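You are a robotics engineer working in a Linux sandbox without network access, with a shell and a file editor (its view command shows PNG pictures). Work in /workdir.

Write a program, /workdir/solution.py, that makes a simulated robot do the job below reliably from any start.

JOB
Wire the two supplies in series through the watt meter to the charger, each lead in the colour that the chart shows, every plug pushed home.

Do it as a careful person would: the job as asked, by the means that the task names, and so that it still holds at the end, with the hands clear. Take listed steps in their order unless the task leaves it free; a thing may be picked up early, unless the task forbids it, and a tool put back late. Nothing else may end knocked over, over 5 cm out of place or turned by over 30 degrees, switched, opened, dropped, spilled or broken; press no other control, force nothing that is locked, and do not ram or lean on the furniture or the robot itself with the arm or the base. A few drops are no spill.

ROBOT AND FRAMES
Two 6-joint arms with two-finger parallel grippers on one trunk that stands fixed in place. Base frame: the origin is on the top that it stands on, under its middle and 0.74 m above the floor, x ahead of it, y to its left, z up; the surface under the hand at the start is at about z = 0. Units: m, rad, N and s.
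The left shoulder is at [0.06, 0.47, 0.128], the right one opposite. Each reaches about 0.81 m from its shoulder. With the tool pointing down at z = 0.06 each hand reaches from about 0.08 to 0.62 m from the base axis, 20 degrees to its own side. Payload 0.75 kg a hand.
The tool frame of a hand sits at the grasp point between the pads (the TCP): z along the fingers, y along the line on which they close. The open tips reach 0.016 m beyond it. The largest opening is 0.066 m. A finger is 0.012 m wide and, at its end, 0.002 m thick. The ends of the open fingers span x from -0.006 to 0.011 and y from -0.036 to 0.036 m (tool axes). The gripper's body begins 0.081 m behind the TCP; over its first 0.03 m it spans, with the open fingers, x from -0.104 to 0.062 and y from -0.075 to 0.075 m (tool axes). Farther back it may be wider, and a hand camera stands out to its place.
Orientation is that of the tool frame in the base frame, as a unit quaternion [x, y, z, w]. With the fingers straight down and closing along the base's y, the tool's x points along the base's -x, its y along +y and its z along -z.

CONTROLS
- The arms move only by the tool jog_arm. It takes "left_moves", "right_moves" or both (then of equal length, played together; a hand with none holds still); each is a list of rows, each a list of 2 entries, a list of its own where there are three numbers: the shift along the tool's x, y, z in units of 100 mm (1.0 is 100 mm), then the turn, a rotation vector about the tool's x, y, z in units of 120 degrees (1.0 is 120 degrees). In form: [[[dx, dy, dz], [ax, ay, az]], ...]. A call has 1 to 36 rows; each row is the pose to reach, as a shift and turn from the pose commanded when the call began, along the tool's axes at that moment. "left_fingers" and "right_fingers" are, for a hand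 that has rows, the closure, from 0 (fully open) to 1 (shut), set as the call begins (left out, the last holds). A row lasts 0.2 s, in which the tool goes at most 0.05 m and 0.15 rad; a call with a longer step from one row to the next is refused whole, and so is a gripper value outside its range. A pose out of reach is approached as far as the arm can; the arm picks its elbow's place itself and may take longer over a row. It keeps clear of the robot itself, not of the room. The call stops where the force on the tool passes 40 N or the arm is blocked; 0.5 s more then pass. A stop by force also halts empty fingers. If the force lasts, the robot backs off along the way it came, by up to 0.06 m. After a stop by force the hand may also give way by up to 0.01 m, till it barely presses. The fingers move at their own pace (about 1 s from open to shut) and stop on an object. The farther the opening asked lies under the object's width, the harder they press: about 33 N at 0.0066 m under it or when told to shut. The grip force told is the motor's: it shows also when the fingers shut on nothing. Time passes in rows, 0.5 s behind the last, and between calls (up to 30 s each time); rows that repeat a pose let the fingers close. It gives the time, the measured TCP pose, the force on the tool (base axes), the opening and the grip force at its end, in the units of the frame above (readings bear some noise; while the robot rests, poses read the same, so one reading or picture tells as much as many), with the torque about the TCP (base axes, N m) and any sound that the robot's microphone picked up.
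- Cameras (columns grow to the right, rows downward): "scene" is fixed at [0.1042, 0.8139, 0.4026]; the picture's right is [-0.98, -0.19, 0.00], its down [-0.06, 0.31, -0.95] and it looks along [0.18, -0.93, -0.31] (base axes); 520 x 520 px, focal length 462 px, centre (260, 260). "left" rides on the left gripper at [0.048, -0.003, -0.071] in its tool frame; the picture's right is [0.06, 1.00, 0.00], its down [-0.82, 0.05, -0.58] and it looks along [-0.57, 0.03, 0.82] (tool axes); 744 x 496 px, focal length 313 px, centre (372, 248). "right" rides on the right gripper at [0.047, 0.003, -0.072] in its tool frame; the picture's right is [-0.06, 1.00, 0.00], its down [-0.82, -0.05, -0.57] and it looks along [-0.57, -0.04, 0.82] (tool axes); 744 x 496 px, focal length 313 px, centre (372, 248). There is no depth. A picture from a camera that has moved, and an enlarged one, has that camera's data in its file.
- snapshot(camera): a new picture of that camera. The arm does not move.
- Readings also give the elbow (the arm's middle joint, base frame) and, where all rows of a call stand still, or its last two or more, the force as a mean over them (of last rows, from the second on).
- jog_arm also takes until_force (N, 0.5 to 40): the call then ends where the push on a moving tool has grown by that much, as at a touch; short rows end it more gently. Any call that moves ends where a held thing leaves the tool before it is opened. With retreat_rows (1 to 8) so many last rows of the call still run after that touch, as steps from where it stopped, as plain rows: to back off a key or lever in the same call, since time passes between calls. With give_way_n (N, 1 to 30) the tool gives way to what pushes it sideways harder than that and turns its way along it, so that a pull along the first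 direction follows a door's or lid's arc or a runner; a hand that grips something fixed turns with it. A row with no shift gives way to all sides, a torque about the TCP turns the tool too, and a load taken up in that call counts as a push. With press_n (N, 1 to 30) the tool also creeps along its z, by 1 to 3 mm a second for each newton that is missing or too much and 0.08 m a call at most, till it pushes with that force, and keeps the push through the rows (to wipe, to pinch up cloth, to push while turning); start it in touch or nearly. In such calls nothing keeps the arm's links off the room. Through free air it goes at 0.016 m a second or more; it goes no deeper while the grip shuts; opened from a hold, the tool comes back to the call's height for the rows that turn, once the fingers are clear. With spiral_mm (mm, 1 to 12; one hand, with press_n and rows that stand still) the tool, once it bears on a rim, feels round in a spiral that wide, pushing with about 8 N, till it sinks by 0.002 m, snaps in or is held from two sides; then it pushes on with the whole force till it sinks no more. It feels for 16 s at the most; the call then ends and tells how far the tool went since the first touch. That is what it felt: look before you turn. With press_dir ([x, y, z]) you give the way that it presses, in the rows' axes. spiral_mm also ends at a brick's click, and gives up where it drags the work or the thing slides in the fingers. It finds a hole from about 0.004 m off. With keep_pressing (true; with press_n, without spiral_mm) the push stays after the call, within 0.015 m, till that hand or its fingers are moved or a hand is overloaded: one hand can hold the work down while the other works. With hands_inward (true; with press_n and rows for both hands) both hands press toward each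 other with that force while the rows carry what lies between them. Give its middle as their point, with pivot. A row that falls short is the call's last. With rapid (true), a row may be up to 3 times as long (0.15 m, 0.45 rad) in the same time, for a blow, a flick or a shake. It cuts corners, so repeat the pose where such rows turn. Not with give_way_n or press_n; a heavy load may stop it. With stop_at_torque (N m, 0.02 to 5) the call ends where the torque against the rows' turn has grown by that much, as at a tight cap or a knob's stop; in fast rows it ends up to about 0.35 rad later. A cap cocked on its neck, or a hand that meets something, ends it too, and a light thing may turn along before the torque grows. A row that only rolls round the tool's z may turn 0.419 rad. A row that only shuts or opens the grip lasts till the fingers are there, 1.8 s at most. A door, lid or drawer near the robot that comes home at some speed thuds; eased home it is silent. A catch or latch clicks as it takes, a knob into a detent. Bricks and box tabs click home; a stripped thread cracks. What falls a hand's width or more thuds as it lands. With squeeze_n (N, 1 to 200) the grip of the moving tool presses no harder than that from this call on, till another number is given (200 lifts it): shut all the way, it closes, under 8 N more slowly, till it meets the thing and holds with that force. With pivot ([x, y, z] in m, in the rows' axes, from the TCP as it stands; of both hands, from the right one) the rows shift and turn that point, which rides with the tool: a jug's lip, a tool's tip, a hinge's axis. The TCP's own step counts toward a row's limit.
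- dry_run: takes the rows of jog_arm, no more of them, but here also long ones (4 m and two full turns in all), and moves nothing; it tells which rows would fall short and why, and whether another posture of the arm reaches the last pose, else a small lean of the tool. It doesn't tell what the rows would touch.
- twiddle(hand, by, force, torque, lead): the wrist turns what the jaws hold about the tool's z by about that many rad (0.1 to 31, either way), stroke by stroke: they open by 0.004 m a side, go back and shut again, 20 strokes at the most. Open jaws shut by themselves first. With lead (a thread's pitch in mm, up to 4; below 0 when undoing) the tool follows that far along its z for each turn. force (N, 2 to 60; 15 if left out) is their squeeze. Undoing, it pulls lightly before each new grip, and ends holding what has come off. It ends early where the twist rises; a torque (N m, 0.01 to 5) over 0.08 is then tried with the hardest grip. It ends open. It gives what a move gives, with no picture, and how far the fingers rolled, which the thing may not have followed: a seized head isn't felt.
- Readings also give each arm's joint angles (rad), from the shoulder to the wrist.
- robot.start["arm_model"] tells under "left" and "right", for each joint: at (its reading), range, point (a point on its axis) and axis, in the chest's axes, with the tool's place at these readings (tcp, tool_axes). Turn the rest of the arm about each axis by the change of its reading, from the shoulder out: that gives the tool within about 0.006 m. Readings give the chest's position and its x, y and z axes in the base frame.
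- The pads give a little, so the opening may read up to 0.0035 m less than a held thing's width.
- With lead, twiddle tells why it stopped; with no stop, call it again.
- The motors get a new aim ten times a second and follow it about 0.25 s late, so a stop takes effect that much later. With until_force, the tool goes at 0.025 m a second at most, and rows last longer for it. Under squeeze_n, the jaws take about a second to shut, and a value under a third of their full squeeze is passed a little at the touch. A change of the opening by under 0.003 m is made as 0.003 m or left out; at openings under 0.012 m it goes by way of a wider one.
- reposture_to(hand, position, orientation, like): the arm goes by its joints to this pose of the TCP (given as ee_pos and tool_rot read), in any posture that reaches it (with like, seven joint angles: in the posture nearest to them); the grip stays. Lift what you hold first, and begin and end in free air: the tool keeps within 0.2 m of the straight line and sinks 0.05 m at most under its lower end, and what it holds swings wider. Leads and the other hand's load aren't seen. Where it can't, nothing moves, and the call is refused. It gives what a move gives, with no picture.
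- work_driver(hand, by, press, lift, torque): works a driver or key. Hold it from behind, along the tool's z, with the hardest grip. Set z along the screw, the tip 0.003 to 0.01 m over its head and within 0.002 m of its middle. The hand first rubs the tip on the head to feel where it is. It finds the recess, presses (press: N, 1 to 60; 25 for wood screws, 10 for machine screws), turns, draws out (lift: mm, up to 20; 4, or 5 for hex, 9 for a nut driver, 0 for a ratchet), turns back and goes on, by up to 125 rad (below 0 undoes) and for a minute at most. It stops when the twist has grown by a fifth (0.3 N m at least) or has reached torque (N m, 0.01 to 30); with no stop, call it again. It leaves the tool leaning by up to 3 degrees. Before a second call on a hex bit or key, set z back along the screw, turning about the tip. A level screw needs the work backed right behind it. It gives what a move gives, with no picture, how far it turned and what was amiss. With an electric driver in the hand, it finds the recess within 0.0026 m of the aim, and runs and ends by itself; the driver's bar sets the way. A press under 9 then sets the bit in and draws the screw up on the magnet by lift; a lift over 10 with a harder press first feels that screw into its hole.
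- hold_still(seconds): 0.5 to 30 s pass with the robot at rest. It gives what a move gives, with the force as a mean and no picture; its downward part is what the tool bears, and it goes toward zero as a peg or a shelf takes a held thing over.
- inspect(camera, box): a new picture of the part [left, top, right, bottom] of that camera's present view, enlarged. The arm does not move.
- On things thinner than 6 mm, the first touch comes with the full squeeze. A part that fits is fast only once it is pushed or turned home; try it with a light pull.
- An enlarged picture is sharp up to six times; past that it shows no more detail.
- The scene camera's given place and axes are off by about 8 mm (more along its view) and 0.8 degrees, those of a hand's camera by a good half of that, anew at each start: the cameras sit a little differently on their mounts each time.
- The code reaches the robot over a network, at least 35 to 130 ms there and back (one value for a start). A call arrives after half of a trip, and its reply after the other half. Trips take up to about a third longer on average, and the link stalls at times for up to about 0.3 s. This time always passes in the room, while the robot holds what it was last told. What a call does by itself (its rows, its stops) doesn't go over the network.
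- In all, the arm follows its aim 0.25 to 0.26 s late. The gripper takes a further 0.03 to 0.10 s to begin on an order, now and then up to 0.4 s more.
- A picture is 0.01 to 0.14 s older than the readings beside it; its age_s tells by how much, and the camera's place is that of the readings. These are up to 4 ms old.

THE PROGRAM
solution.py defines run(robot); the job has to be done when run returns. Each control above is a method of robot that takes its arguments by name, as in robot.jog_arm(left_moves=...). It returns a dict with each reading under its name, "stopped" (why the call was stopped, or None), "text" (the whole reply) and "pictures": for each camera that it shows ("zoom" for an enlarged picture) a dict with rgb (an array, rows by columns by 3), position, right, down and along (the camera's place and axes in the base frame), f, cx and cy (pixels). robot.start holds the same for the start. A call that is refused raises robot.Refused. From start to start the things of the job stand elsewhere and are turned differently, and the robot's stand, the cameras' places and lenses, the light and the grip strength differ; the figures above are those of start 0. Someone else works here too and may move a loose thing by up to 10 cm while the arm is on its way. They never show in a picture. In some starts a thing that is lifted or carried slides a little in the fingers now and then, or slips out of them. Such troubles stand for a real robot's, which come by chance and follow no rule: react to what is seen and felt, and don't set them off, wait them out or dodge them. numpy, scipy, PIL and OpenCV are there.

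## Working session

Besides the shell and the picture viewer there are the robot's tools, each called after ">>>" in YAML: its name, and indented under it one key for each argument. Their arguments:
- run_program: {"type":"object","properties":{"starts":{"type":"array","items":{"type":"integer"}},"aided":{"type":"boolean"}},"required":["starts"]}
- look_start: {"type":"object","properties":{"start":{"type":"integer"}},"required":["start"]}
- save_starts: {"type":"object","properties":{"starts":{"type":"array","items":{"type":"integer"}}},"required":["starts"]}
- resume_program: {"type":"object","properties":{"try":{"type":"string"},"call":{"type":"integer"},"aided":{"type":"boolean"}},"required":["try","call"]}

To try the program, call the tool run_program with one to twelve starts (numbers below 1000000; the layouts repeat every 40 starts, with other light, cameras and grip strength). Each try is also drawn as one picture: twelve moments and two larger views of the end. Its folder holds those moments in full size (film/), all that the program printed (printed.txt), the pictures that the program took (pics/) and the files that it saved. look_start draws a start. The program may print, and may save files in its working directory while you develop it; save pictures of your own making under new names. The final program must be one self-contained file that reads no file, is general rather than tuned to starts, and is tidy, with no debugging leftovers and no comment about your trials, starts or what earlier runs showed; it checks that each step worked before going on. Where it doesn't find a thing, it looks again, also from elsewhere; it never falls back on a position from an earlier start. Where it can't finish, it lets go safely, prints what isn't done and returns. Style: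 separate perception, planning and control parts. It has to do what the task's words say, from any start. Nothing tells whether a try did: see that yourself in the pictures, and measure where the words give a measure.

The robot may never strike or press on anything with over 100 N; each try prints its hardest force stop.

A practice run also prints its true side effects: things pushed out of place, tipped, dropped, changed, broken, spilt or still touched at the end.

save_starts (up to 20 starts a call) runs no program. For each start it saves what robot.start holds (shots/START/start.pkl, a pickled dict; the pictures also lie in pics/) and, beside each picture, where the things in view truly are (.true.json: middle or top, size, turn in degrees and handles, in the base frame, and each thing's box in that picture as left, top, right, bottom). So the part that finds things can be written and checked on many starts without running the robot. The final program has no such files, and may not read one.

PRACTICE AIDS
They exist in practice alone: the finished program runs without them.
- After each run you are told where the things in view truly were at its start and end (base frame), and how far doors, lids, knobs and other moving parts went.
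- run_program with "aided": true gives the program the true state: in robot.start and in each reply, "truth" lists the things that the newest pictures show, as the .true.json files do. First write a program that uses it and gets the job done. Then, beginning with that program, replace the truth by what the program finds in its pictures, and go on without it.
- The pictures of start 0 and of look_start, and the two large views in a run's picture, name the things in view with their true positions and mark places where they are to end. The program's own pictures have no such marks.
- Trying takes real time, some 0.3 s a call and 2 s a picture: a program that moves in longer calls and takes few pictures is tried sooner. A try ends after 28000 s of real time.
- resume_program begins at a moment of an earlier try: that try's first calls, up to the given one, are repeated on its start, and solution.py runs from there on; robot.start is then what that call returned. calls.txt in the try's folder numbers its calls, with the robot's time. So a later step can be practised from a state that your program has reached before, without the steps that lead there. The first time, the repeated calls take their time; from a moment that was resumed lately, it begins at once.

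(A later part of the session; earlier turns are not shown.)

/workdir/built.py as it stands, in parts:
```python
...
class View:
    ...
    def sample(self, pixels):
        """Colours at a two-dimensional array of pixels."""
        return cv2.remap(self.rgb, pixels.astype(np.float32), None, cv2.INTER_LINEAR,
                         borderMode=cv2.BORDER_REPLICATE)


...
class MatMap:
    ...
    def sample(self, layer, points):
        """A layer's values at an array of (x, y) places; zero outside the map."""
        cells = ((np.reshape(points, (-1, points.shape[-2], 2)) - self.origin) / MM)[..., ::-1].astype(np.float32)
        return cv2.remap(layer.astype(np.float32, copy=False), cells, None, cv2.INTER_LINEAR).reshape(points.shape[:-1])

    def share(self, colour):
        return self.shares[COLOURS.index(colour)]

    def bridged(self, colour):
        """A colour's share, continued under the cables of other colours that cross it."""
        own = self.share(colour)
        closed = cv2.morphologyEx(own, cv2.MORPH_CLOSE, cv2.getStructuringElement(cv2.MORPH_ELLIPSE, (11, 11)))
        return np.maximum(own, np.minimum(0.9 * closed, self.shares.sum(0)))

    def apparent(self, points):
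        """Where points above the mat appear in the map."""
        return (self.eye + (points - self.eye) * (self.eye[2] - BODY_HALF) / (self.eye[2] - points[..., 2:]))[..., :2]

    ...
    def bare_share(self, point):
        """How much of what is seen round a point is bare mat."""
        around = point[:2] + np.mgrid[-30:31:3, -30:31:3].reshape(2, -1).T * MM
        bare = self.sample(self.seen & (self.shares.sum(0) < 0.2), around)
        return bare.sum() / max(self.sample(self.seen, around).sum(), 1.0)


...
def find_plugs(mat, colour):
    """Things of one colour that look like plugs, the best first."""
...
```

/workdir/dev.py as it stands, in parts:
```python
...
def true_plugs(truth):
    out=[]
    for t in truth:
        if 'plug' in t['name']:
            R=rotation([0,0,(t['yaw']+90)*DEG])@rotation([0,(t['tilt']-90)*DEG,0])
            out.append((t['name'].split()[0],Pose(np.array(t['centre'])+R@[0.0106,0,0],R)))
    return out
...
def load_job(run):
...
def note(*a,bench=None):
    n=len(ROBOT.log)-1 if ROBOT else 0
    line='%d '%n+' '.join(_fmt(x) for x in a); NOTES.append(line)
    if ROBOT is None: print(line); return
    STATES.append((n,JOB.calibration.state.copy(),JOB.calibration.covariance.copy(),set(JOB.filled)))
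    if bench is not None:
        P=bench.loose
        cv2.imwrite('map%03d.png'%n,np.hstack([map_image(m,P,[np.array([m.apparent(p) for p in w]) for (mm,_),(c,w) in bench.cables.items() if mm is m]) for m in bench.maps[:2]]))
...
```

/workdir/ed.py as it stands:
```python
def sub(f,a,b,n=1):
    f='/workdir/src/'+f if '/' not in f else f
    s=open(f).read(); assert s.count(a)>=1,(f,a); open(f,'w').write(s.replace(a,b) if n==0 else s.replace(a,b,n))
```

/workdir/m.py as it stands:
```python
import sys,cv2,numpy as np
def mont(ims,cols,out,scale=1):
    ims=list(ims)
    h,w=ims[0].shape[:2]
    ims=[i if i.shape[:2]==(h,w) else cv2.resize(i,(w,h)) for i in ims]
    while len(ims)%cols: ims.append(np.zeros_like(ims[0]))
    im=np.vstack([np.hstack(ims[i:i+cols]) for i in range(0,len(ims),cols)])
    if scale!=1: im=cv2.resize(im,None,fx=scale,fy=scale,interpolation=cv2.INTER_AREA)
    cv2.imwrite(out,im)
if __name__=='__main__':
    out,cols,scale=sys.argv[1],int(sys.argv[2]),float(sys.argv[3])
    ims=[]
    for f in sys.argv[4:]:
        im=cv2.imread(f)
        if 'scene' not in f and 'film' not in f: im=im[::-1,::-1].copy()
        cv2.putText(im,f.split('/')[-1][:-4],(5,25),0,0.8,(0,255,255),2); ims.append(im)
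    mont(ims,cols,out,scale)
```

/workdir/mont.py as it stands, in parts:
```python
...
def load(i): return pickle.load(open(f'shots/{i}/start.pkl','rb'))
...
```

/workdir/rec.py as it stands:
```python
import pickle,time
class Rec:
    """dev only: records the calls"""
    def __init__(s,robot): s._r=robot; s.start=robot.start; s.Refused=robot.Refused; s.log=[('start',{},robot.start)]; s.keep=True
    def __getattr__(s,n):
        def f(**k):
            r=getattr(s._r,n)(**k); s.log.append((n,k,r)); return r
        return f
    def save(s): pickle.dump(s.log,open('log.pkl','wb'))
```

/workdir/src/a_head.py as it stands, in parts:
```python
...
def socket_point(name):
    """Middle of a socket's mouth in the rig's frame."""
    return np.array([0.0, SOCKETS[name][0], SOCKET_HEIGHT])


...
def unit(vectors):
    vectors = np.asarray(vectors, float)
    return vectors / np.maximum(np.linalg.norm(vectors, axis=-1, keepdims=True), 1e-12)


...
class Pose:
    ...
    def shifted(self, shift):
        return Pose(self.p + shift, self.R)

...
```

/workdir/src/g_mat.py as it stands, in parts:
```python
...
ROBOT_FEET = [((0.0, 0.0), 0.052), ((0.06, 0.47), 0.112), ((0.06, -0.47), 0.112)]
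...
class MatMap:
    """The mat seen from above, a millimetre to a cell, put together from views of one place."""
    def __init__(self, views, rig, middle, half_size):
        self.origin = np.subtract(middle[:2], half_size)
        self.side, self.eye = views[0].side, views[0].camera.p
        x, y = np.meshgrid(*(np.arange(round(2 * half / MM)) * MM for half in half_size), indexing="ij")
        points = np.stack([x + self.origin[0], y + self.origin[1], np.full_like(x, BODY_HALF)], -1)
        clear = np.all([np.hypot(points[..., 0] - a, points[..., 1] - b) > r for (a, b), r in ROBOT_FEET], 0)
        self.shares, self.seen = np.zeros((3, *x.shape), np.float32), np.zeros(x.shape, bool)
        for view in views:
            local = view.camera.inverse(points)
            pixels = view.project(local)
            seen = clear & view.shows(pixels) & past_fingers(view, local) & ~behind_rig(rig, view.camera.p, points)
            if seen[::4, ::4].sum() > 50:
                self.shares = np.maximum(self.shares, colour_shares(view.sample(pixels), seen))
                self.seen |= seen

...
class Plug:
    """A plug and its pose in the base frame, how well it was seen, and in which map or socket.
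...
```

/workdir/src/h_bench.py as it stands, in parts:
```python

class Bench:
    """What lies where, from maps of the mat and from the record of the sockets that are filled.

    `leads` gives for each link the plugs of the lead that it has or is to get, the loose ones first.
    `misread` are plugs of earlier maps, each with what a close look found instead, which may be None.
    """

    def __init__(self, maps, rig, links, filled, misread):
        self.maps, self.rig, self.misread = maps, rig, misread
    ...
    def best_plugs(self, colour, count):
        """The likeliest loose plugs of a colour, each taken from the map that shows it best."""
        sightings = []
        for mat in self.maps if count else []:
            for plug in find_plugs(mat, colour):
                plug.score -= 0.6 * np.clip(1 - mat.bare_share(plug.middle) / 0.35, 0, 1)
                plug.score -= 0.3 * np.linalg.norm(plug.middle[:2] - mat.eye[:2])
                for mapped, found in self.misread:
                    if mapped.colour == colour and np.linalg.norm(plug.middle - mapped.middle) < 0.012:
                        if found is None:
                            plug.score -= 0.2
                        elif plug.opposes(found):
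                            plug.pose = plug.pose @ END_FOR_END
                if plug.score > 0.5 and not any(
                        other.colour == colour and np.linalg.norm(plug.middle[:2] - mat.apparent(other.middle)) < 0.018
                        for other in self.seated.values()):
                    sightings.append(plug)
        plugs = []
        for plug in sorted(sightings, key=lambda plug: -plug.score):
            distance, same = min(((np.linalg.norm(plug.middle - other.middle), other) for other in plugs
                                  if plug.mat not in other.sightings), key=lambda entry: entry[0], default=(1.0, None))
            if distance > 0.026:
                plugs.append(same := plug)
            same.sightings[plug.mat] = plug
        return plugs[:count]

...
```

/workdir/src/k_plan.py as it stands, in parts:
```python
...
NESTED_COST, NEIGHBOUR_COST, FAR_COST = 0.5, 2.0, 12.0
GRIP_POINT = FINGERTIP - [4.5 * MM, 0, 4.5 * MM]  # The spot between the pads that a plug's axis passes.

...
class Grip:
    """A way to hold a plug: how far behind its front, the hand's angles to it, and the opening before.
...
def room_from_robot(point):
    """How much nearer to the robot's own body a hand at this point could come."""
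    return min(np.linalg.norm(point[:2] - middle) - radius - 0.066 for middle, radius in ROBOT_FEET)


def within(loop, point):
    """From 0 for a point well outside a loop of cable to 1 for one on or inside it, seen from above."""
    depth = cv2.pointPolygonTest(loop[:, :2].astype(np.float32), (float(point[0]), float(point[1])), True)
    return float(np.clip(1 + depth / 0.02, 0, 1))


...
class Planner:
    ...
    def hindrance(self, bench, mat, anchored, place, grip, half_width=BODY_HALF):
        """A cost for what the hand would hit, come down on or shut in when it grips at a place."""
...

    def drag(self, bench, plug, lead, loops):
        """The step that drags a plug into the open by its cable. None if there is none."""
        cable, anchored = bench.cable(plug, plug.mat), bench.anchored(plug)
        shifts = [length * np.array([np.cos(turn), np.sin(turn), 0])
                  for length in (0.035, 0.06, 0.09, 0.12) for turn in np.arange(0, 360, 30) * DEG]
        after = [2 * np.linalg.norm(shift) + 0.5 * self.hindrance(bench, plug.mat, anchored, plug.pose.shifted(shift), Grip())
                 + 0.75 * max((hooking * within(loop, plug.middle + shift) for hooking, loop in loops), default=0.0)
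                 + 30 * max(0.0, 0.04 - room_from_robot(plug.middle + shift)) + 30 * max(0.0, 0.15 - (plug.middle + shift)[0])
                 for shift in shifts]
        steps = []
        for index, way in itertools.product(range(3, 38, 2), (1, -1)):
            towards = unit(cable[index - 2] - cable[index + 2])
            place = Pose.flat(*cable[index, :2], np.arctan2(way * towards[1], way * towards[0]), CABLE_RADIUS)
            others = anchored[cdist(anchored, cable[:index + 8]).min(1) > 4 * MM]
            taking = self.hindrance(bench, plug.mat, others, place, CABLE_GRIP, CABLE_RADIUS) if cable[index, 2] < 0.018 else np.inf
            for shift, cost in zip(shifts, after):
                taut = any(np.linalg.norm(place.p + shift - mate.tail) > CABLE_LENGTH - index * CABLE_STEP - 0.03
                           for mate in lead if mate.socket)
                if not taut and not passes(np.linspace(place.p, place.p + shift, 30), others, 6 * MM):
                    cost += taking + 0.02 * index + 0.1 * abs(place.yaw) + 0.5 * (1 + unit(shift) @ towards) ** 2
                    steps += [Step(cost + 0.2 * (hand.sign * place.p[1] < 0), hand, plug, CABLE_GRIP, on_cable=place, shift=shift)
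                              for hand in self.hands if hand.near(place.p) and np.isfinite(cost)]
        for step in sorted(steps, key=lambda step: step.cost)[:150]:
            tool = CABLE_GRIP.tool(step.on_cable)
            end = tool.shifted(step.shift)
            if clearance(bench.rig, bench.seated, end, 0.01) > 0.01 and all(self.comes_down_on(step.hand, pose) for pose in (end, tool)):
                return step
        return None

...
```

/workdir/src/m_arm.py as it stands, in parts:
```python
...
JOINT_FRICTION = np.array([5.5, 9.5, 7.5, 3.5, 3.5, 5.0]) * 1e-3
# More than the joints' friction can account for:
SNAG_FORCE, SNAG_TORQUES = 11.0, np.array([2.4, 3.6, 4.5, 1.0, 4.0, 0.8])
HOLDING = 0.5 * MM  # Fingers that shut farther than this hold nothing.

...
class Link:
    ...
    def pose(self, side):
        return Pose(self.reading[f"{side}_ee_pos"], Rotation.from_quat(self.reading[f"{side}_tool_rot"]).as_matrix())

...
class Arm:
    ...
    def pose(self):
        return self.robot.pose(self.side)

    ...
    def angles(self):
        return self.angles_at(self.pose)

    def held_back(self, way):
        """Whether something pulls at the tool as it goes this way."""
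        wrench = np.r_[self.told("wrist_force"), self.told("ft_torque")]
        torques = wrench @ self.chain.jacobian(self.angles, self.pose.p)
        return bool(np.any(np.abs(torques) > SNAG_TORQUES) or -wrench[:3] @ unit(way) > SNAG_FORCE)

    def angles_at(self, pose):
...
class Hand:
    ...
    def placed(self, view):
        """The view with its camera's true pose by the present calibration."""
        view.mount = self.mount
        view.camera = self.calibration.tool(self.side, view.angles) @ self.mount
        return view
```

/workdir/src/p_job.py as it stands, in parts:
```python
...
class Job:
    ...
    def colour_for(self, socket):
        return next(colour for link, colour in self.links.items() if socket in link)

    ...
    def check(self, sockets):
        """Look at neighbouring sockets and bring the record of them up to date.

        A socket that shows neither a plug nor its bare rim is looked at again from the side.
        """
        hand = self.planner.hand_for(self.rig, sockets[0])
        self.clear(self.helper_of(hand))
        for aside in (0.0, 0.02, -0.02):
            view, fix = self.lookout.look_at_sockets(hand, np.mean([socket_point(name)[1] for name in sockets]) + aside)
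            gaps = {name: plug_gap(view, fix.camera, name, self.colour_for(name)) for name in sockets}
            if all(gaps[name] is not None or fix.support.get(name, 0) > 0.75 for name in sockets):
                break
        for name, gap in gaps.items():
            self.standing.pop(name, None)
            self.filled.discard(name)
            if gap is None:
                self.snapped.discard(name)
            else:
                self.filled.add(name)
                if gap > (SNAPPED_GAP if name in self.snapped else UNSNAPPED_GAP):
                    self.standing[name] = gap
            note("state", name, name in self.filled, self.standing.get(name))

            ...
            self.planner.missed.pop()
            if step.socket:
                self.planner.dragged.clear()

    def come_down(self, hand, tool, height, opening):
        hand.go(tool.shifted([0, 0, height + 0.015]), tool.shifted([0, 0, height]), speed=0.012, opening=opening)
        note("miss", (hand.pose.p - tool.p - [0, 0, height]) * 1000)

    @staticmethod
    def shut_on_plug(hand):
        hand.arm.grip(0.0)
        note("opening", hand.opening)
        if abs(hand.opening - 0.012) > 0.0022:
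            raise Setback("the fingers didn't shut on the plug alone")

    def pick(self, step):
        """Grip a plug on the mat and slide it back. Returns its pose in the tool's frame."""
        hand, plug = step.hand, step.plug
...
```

```bash
cd /workdir && python3 - <<'EOF'
from ed import sub
sub('m_arm.py','''# More than the joints' friction can account for:
SNAG_FORCE, SNAG_TORQUES = 11.0, np.array([2.4, 3.6, 4.5, 1.0, 4.0, 0.8])
''','''SNAG_TORQUES = np.array([2.4, 3.8, 5.0, 1.0, 4.3, 0.8])  # More than the joints' friction can account for.
''')
sub('m_arm.py','''        """Whether something pulls at the tool as it goes this way."""
''','''        """Whether something pulls at the tool as it goes this way. Friction shows more in a stretched arm."""
''')
sub('m_arm.py','''        return bool(np.any(np.abs(torques) > SNAG_TORQUES) or -wrench[:3] @ unit(way) > SNAG_FORCE)
''','''        most_force = np.interp(self.angles[2], [0.9, 1.7], [20.0, 10.0])
        return bool(np.any(np.abs(torques) > SNAG_TORQUES) or -wrench[:3] @ unit(way) > most_force)
''')
sub('g_mat.py','''> r for (a, b), r in ROBOT_FEET]''','''> 1.15 * r for (a, b), r in ROBOT_FEET]''')
sub('k_plan.py','''for length in (0.035, 0.06, 0.09, 0.12) for turn''','''for length in (0.045, 0.07, 0.095, 0.12) for turn''')
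sub('k_plan.py','''        after = [2 * np.linalg.norm(shift) + 0.5 * self.hindrance(bench, plug.mat, anchored, plug.pose.shifted(shift), Grip())
                 + 0.75 * max((hooking * within(loop, plug.middle + shift) for hooking, loop in loops), default=0.0)
                 + 30 * max(0.0, 0.04 - room_from_robot(plug.middle + shift)) + 30 * max(0.0, 0.15 - (plug.middle + shift)[0])
                 for shift in shifts]
''','''        after = [self.cost_after(bench, plug, shift - SPRING_BACK * unit(shift), anchored, loops) for shift in shifts]
''')
sub('k_plan.py','''    def drag(self, bench, plug, lead, loops):''','''    def cost_after(self, bench, plug, shift, anchored, loops):
        """How hard a plug will be to take once it has slid by so much."""
        middle = plug.middle + shift
        return (2 * np.linalg.norm(shift) + 0.5 * self.hindrance(bench, plug.mat, anchored, plug.pose.shifted(shift), Grip())
                + 0.75 * max((hooking * within(loop, middle) for hooking, loop in loops), default=0.0)
                + 30 * max(0.0, 0.04 - room_from_robot(middle)) + 30 * max(0.0, 0.15 - middle[0]))

    def drag(self, bench, plug, lead, loops):''')
sub('k_plan.py','''GRIP_POINT =''','''SPRING_BACK = 0.012  # How much less than its cable a dragged plug moves.
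GRIP_POINT =''')
sub('h_bench.py','''                plug.score -= 0.3 * np.linalg.norm(plug.middle[:2] - mat.eye[:2])
''','''                plug.score -= 0.3 * np.linalg.norm(plug.middle[:2] - mat.eye[:2])
                if 0.55 < plug.score < CLEAR_SCORE:
                    self.weigh_by_cable(plug)
''')
sub('h_bench.py','''    @staticmethod
    def traces(''','''    def weigh_by_cable(self, plug):
        """Turn a half hidden plug the way that a cable leaves it, and doubt it if none does."""
        turned = Plug(plug.colour, plug.pose @ END_FOR_END, plug.score, plug.mat)
        own, other = (self.traces(plug.mat, one, [])[0][0] for one in (plug, turned))
        note("weigh", plug.colour, plug.middle[:2] * 1000, round(plug.pose.yaw / DEG), plug.score, own, other)
        if other < own - 3:
            plug.pose = turned.pose
        plug.score -= 0.03 * np.clip(min(own, other) - 5, 0, 8)

    @staticmethod
    def traces(''')
sub('h_bench.py','''class Bench:''','''CLEAR_SCORE = 1.05  # A plug that scores less is partly hidden, or is something else.


class Bench:''')
sub('p_job.py','''        A socket that shows neither a plug nor its bare rim is looked at again from the side.
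''','''        A socket that shows neither a plug nor its bare rim is looked at again from the side.
        If it still doesn't, a snap that was heard there counts.
''')
sub('p_job.py','''            if all(gaps[name] is not None or fix.support.get(name, 0) > 0.75 for name in sockets):
                break
        for name, gap in gaps.items():
''','''            unclear = {name for name in sockets if gaps[name] is None and fix.support.get(name, 0) < 0.75}
            if not unclear:
                break
        gaps.update(dict.fromkeys(unclear & self.snapped, 0.0))
        for name, gap in gaps.items():
''')
EOF
grep -n "END_FOR_END =" src/*.py
cat > tmp/x.py <<'EOF'
from dev import *
import dev,io,contextlib
# every map of recent runs: chosen plugs against the truth, with and without the cable's vote
def check(run,n):
    buf=io.StringIO()
    with contextlib.redirect_stdout(buf):
        job,vs,L=CACHE; ST=STS; st=[s for s in ST if s[0]<=n][-1]; job.calibration.state=st[1]; H={h.side:h for h in job.hands}
        V=[H[v.side].placed(v) for v in vs if v.n<=st[0]][-4:]
        maps=[MatMap(V[2*k:2*k+2],job.rig,[0.26,h.sign*0.16],[0.25,0.34]) for k,h in enumerate(job.hands)]
        b=Bench(maps,job.rig,job.links,st[3],[])
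    T={(c,tuple(p.p.round(3))):(c,p) for v in V for c,p in true_plugs(v.truth or [])}.values()
    bad=[]
    for p in b.loose:
        d,c,t=min(((np.linalg.norm((t([-.015,0,0])-p.middle)[:2]),c,t) for c,t in T if c==p.colour),key=lambda e:e[0],default=(1,0,None))
        if d>.025: bad.append('FALSE %s %s %.2f'%(p.colour,(p.middle[:2]*1000).round(),p.score))
        elif t.R[:,0]@p.pose.R[:,0]<0: bad.append('REV %s %s %.2f'%(p.colour,(p.middle[:2]*1000).round(),p.score))
    miss=10-len(st[3])-len(b.loose)
    if bad or miss: print(run[9:],n,bad,'missing',miss,[l[2:] for l in buf.getvalue().split('\n') if 'weigh' in l],flush=True)
    return len(b.loose)
tot=0
for run in sys.argv[1:]:
    CACHE=load_job(run); STS=pickle.load(open(run+'/states.pkl','rb'))
    for f in sorted(glob.glob(run+'/map*.png')): tot+=check(run,int(f[-7:-4]))
print('plugs',tot)
EOF
cp tmp/x.py tmp/evp.py; (timeout 560 python3 - runs/034_start228 runs/034_start208 runs/034_start211 < tmp/evp.py > tmp/o1.txt 2>&1 &) ; timeout 560 python3 - runs/034_start247 runs/034_start219 runs/034_start229 < tmp/evp.py > tmp/o2.txt 2>&1; sleep 15; cut -c1-330 tmp/o1.txt tmp/o2.txt
```

```text
src/d_plug.py:24:END_FOR_END = Pose.flat(-BODY_LENGTH, 0, np.pi)  # A plug's body in the same place, the other way round.
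start228 602 ['REV black [278. -30.] 0.78'] missing 0 ['weigh black [298.0 290.5] 3 0.9382 1.086 12.51', 'weigh black [296.5 -34.0] 5 0.8651 1.844 12.38', 'weigh black [190.5 -60.5] -163 0.7976 7.505 6.025', 'weigh black [300.0 -17.0] 35 0.713 2.08 12.23', 'weigh black [271.0 -35.5] 173 0.6513 11.61 3.734', 'weigh black [297.0 7
start228 663 ['REV black [277. -31.] 0.81'] missing 0 ['weigh black [296.5 290.5] 3 0.9329 1.316 12.51', 'weigh black [284.5 -32.0] -133 0.7608 11.63 4.941', 'weigh black [297.0 -33.0] 9 0.8393 1.806 12.38', 'weigh black [214.0 -53.5] -165 0.5783 8.777 2.163', 'weigh black [185.5 -61.5] -162 0.5747 7.506 6.762', 'weigh black [30
start208 44 ['REV yellow [194. 129.] 1.13'] missing 0 ['weigh black [255.5 -14.5] 0 1.04 2.348 13.54', 'weigh black [251.5 -77.0] -3 0.9549 2.385 13.63', 'weigh black [108.0 -16.0] -152 0.7154 6.97 7.815', 'weigh black [229.5 -16.0] -163 0.6284 12.5 4.781', 'weigh black [227.5 -74.0] -178 0.5979 12.38 2.232', 'weigh black [109.0
plugs 280
start247 223 ['FALSE black [178. 129.] 0.93'] missing 0 ['weigh black [177.5 129.0] 133 0.934 6.715 3.18', 'weigh black [287.0 279.5] 5 0.9939 1.376 12.49', 'weigh black [208.0 103.5] 132 0.8801 8.787 1.793', 'weigh black [229.5 87.5] 167 0.8061 11.08 1.412', 'weigh black [220.5 102.0] -17 0.8464 1.756 10.84', 'weigh black [292.
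start247 468 ['FALSE black [168. 161.] 0.92'] missing 0 ['weigh black [167.5 161.5] 108 0.9153 5.553 2.315', 'weigh black [287.0 279.0] 3 0.9672 1.553 12.44', 'weigh black [168.0 186.5] 95 0.8787 4.788 2.158', 'weigh black [165.0 95.5] -58 0.7463 2.334 12.63', 'weigh black [144.0 117.5] -67 0.7508 2.083 4.994', 'weigh black [293
start247 508 ['FALSE black [168. 170.] 0.85'] missing 0 ['weigh black [149.0 111.0] -63 0.8715 2.016 5.053', 'weigh black [168.0 169.5] 103 0.8493 4.229 2.3', 'weigh black [287.5 279.5] 5 0.9588 1.375 12.41', 'weigh black [290.0 68.5] 0 0.6748 1.562 12.43', 'weigh black [153.0 239.5] 108 0.6316 2.451 7.471', 'weigh black [165.0 
start247 553 ['FALSE black [167. 173.] 0.86'] missing 0 ['weigh black [148.0 112.0] -63 0.8905 2.243 4.886', 'weigh black [286.0 279.5] 5 1.017 1.555 12.44', 'weigh black [167.5 173.5] -103 0.8625 5.686 4.432', 'weigh black [152.0 240.0] 110 0.626 2.721 7.694', 'weigh black [167.0 92.5] -33 0.6331 2.309 6.638', 'weigh black [168
start247 604 ['FALSE black [168. 176.] 0.90'] missing 0 ['weigh black [149.0 111.0] -63 0.8879 2.09 4.8', 'weigh black [168.0 176.0] 103 0.8972 3.671 2.223', 'weigh black [286.0 278.5] 5 0.9902 1.516 12.46', 'weigh black [290.5 67.5] -2 0.698 1.39 12.48', 'weigh black [166.0 90.0] -58 0.5978 2.19 14.62', 'weigh black [169.5 118.
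start219 334 ['REV red [ 243. -194.] 1.15', 'FALSE red [ 216. -198.] 0.87'] missing 0 ['weigh black [145.5 -164.0] -75 0.599 4.88 26', 'weigh black [138.0 -139.0] 105 0.581 17.42 8.228', 'weigh black [301.5 234.0] 165 0.5893 12.4 3.87', 'weigh black [217.0 212.5] -148 0.5719 8.778 8.51', 'weigh black [306.5 56.0] -5 0.9071 8.239
start219 374 ['REV red [ 243. -190.] 1.17', 'REV red [ 221. -208.] 1.00'] missing 0 ['weigh red [221.0 -207.5] -48 1.004 2.174 5.138', 'weigh red [218.5 -189.0] -175 0.8087 13.16 3.734', 'weigh red [225.5 -227.0] -93 0.7887 3.315 5.873', 'weigh red [200.0 -182.5] 147 0.7008 3.397 4.317']
start219 391 ['REV red [ 164. -212.] 1.22', 'REV red [ 189. -191.] 1.16'] missing 0 ['weigh red [158.5 -166.5] -33 0.5967 2.594 17.96', 'weigh red [169.0 -184.0] 73 0.8587 4.088 3.601', 'weigh red [166.0 -171.0] 105 0.6465 4.483 4.109']
start229 335 ['FALSE black [256. 140.] 0.98'] missing 0 ['weigh black [279.5 101.5] -63 1.014 1.548 13.23', 'weigh black [362.0 292.0] 3 0.9779 1.139 12.69', 'weigh black [226.0 64.0] -63 0.9329 1.808 15.24', 'weigh black [256.0 140.0] 127 0.979 7.319 2.037', 'weigh black [237.5 203.5] 95 0.8333 4.6 5.758', 'weigh black [362.0 8
start229 382 ['FALSE black [256. 139.] 0.95'] missing 0 ['weigh black [280.0 100.5] -65 1.027 1.539 8.016', 'weigh black [361.5 291.5] 3 0.9405 1.301 12.68', 'weigh black [224.0 64.5] -69 0.9148 1.649 15.46', 'weigh black [256.5 139.0] 129 0.9487 7.584 2.11', 'weigh black [237.5 203.5] 92 0.8536 4.801 6.009', 'weigh black [362.5
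plugs 291
```

```bash
cd /workdir && cat > tmp/feat.py <<'EOF'
from dev import *
import dev,io,contextlib
out=[]
for run in sys.argv[2:]:
    job,vs,L=load_job(run); ST=pickle.load(open(run+'/states.pkl','rb')); H={h.side:h for h in job.hands}
    for f in sorted(glob.glob(run+'/map*.png')):
        n=int(f[-7:-4]); st=[s for s in ST if s[0]<=n][-1]; job.calibration.state=st[1]
        V=[H[v.side].placed(v) for v in vs if v.n<=st[0]][-4:]
        if [v.side for v in V]!=['left','left','right','right']: continue
        maps=[MatMap(V[2*k:2*k+2],job.rig,[0.26,h.sign*0.16],[0.25,0.34]) for k,h in enumerate(job.hands)]
        T=list({(c,tuple(p.p.round(3))):(c,p) for v in V for c,p in true_plugs(v.truth or [])}.values())
        seated=[(job.colour_for(s),job.rig(socket_point(s)-[.015,0,0])) for s in st[3]]
        for colour in COLOURS:
            if sum(c==colour for c,_ in seated)==(2 if colour=='yellow' else 4): continue
            for mat in maps:
                for p in find_plugs(mat,colour):
                    bare=mat.bare_share(p.middle); dist=np.linalg.norm(p.middle[:2]-mat.eye[:2])
                    sc=p.score-0.6*np.clip(1-bare/.35,0,1)-.3*dist
                    if sc<.55 or any(c==colour and np.linalg.norm(p.middle[:2]-mat.apparent(m))<.018 for c,m in seated): continue
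                    layer=mat.bridged(colour); F=[]
                    for q in (p,Plug(colour,p.pose@END_FOR_END,0,mat)):
                        def mean(v,name): return float(mat.sample(v,(q.pose.p[:2]+PLUG_PATCHES[name]@q.pose.R[:2,:2].T)[None]).mean())
                        d={k:mean(layer,k) for k in PLUG_PATCHES}; d['ypin']=mean(mat.share('yellow'),'pin'); d['ybeside']=mean(mat.share('yellow'),'beside pin')
                        d['trace']=Bench.traces(mat,q,[])[0][0] if sc<1.12 else -1
                        F.append(d)
                    dd,t=min(((np.linalg.norm((t.p-.0106*t.R[:,0]-.0044*p.pose.R[:,0]-p.middle)[:2]),t) for c,t in T if c==colour and t.p[2]<.035),key=lambda e:e[0],default=(1,None))
                    out.append(dict(run=run[5:],n=n,side=mat.side,colour=colour,p=p.middle[:2],yaw=p.pose.yaw,raw=p.score,score=sc,F=F,d=dd,dot=t and t.R[:,0]@p.pose.R[:,0]))
    pickle.dump(out,open(sys.argv[1],'wb')); print(run,len(out),flush=True)
EOF
export OMP_NUM_THREADS=1 OPENBLAS_NUM_THREADS=1
python3 - tmp/f1.pkl runs/034_start2{08,11,12,15,17,19,20} runs/031_start1{61,65,81} < tmp/feat.py > tmp/o1.txt 2>&1 &
python3 - tmp/f2.pkl runs/034_start2{22,28,29,31,47} runs/031_start1{86,90,92} < tmp/feat.py > tmp/o2.txt 2>&1; wait; tail -n 3 tmp/o1.txt tmp/o2.txt
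```

```text
Still running in the background as job /tmp/bash_jobs.1000/d956e88ef63f (pid 9063).bash:  9067 Killed                     python3 - tmp/f2.pkl runs/034_start2{22,28,29,31,47} runs/031_start1{86,90,92} < tmp/feat.py > tmp/o2.txt 2>&1
```

```bash
cd /workdir; free -m; pgrep -af python3; tail -n 4 tmp/o1.txt tmp/o2.txt; du -sh runs/034_start247/log.pkl; df -h . | tail -1
```

```text
               total        used        free      shared  buff/cache   available
Mem:            3984         291        3754          13         124        3693
Swap:              0           0           0
==> tmp/o1.txt <==
runs/034_start220 1303
runs/031_start161 1560
runs/031_start165 1713
runs/031_start181 1873

==> tmp/o2.txt <==
runs/034_start222 549
223M	runs/034_start247/log.pkl
/dev/vda        252G   14G   68G  18% /
```

```bash
cd /workdir && ls && wc -l src/*.py && cat /tmp/bash_jobs.1000/d956e88ef63f/stdout | tail -20
```

```text
__pycache__
an1.py
an2.py
build.py
built.py
dev.py
ed.py
ev.py
exp1.py
exp2.py
exp3.py
exp4.py
exp5.py
geo1.py
geo2.py
geo3.py
ins.py
jl.py
kin.py
lg.py
lib0.py
m.py
mont.py
mp.py
old
pics
pl.py
pm.py
rec.py
runs
sh.py
shots
sol_dev.py
solution.py
src
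st.py
start0
t1.py
t10.py
t11.py
t2.py
t3.py
t4.py
t5.py
t6.py
t7.py
t8.py
t9.py
tmp
tr.py
   127 src/a_head.py
    47 src/a_kinematics.py
    65 src/b_view.py
   173 src/c_panel.py
   128 src/d_plug.py
    50 src/e_fingers.py
    74 src/f_calibration.py
   211 src/g_mat.py
   195 src/h_bench.py
    43 src/h_chart.py
   310 src/k_plan.py
   262 src/m_arm.py
   102 src/n_insertion.py
   133 src/o_lookout.py
   373 src/p_job.py
  2293 total
==> tmp/o1.txt <==
runs/031_start161 1560
runs/031_start165 1713
runs/031_start181 1873

==> tmp/o2.txt <==
runs/034_start222 549
```

```bash
cd /workdir && cat build.py sol_dev.py && python3 build.py
```

```text
"""Concatenate src/*.py into solution.py without the development notes."""
import ast,glob,re,sys,builtins,symtable
text='\n\n\n'.join(open(f).read().strip('\n') for f in sorted(glob.glob('/workdir/src/*.py')))+'\n'
lines=text.split('\n'); drop=set()
for node in ast.walk(ast.parse(text)):
    if isinstance(node,ast.Expr) and isinstance(node.value,ast.Call) and getattr(node.value.func,'id',None)=='note':
        drop|=set(range(node.lineno-1,node.end_lineno))
text='\n'.join(l for i,l in enumerate(lines) if i not in drop)
text=text.replace('except Setback as setback:','except Setback:')
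text=re.sub(r'( +)went_on = (.*)\n\1return went_on\n',r'\1return \2\n',text).replace('went_on = ','')
tree=ast.parse(text)
names={n.id for n in ast.walk(tree) if isinstance(n,ast.Name) and isinstance(n.ctx,ast.Load)}|{n.attr for n in ast.walk(tree) if isinstance(n,ast.Attribute) and isinstance(n.ctx,ast.Load)}
defined=set()
for n in ast.walk(tree):
    if isinstance(n,(ast.FunctionDef,ast.ClassDef)): defined.add(n.name)
    if isinstance(n,ast.Name) and isinstance(n.ctx,ast.Store): defined.add(n.id)
    if isinstance(n,ast.Attribute) and isinstance(n.ctx,ast.Store): defined.add(n.attr)
    if isinstance(n,ast.alias): defined.add((n.asname or n.name).split('.')[0])
print('unused',sorted(d for d in defined-names if not d.startswith('_') and d!='run'))
def walk(t,top):
    for s in t.get_symbols():
        if s.is_global() and s.is_referenced() and s.get_name() not in top and not hasattr(builtins,s.get_name()): print('UNDEFINED',s.get_name(),t.get_name())
    for c in t.get_children(): walk(c,top)
T=symtable.symtable(text,'s','exec'); walk(T,{s.get_name() for s in T.get_symbols() if s.is_assigned() or s.is_imported() or s.is_namespace()})
for f in ast.walk(tree):
    if isinstance(f,ast.FunctionDef):
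        loads={n.id for n in ast.walk(f) if isinstance(n,ast.Name) and isinstance(n.ctx,ast.Load)}
        dead={n.id for n in ast.walk(f) if isinstance(n,ast.Name) and isinstance(n.ctx,ast.Store)}|{a.arg for a in f.args.args}
        dead-=loads|{'_','self'}
        if dead: print('dead in',f.name,dead)
long=[i+1 for i,l in enumerate(text.split('\n')) if len(l)>120]
print(len(text.split('\n')),'lines;',len(long),'over 120')
open('/workdir/built.py','w').write(text)
if len(sys.argv)>1: open('/workdir/solution.py','w').write(text); print('solution.py written')
import sys; sys.path.insert(0,'/workdir')
import dev
from rec import Rec
def run(robot):
    robot=Rec(robot); dev.ROBOT=robot
    dev.MOST_STEPS=45
    job=dev.Job(robot); dev.JOB=job
    try:
        print('result',job.run())
    finally:
        robot.save(); dev.finish()
unused ['loose']
2262 lines; 31 over 120
```

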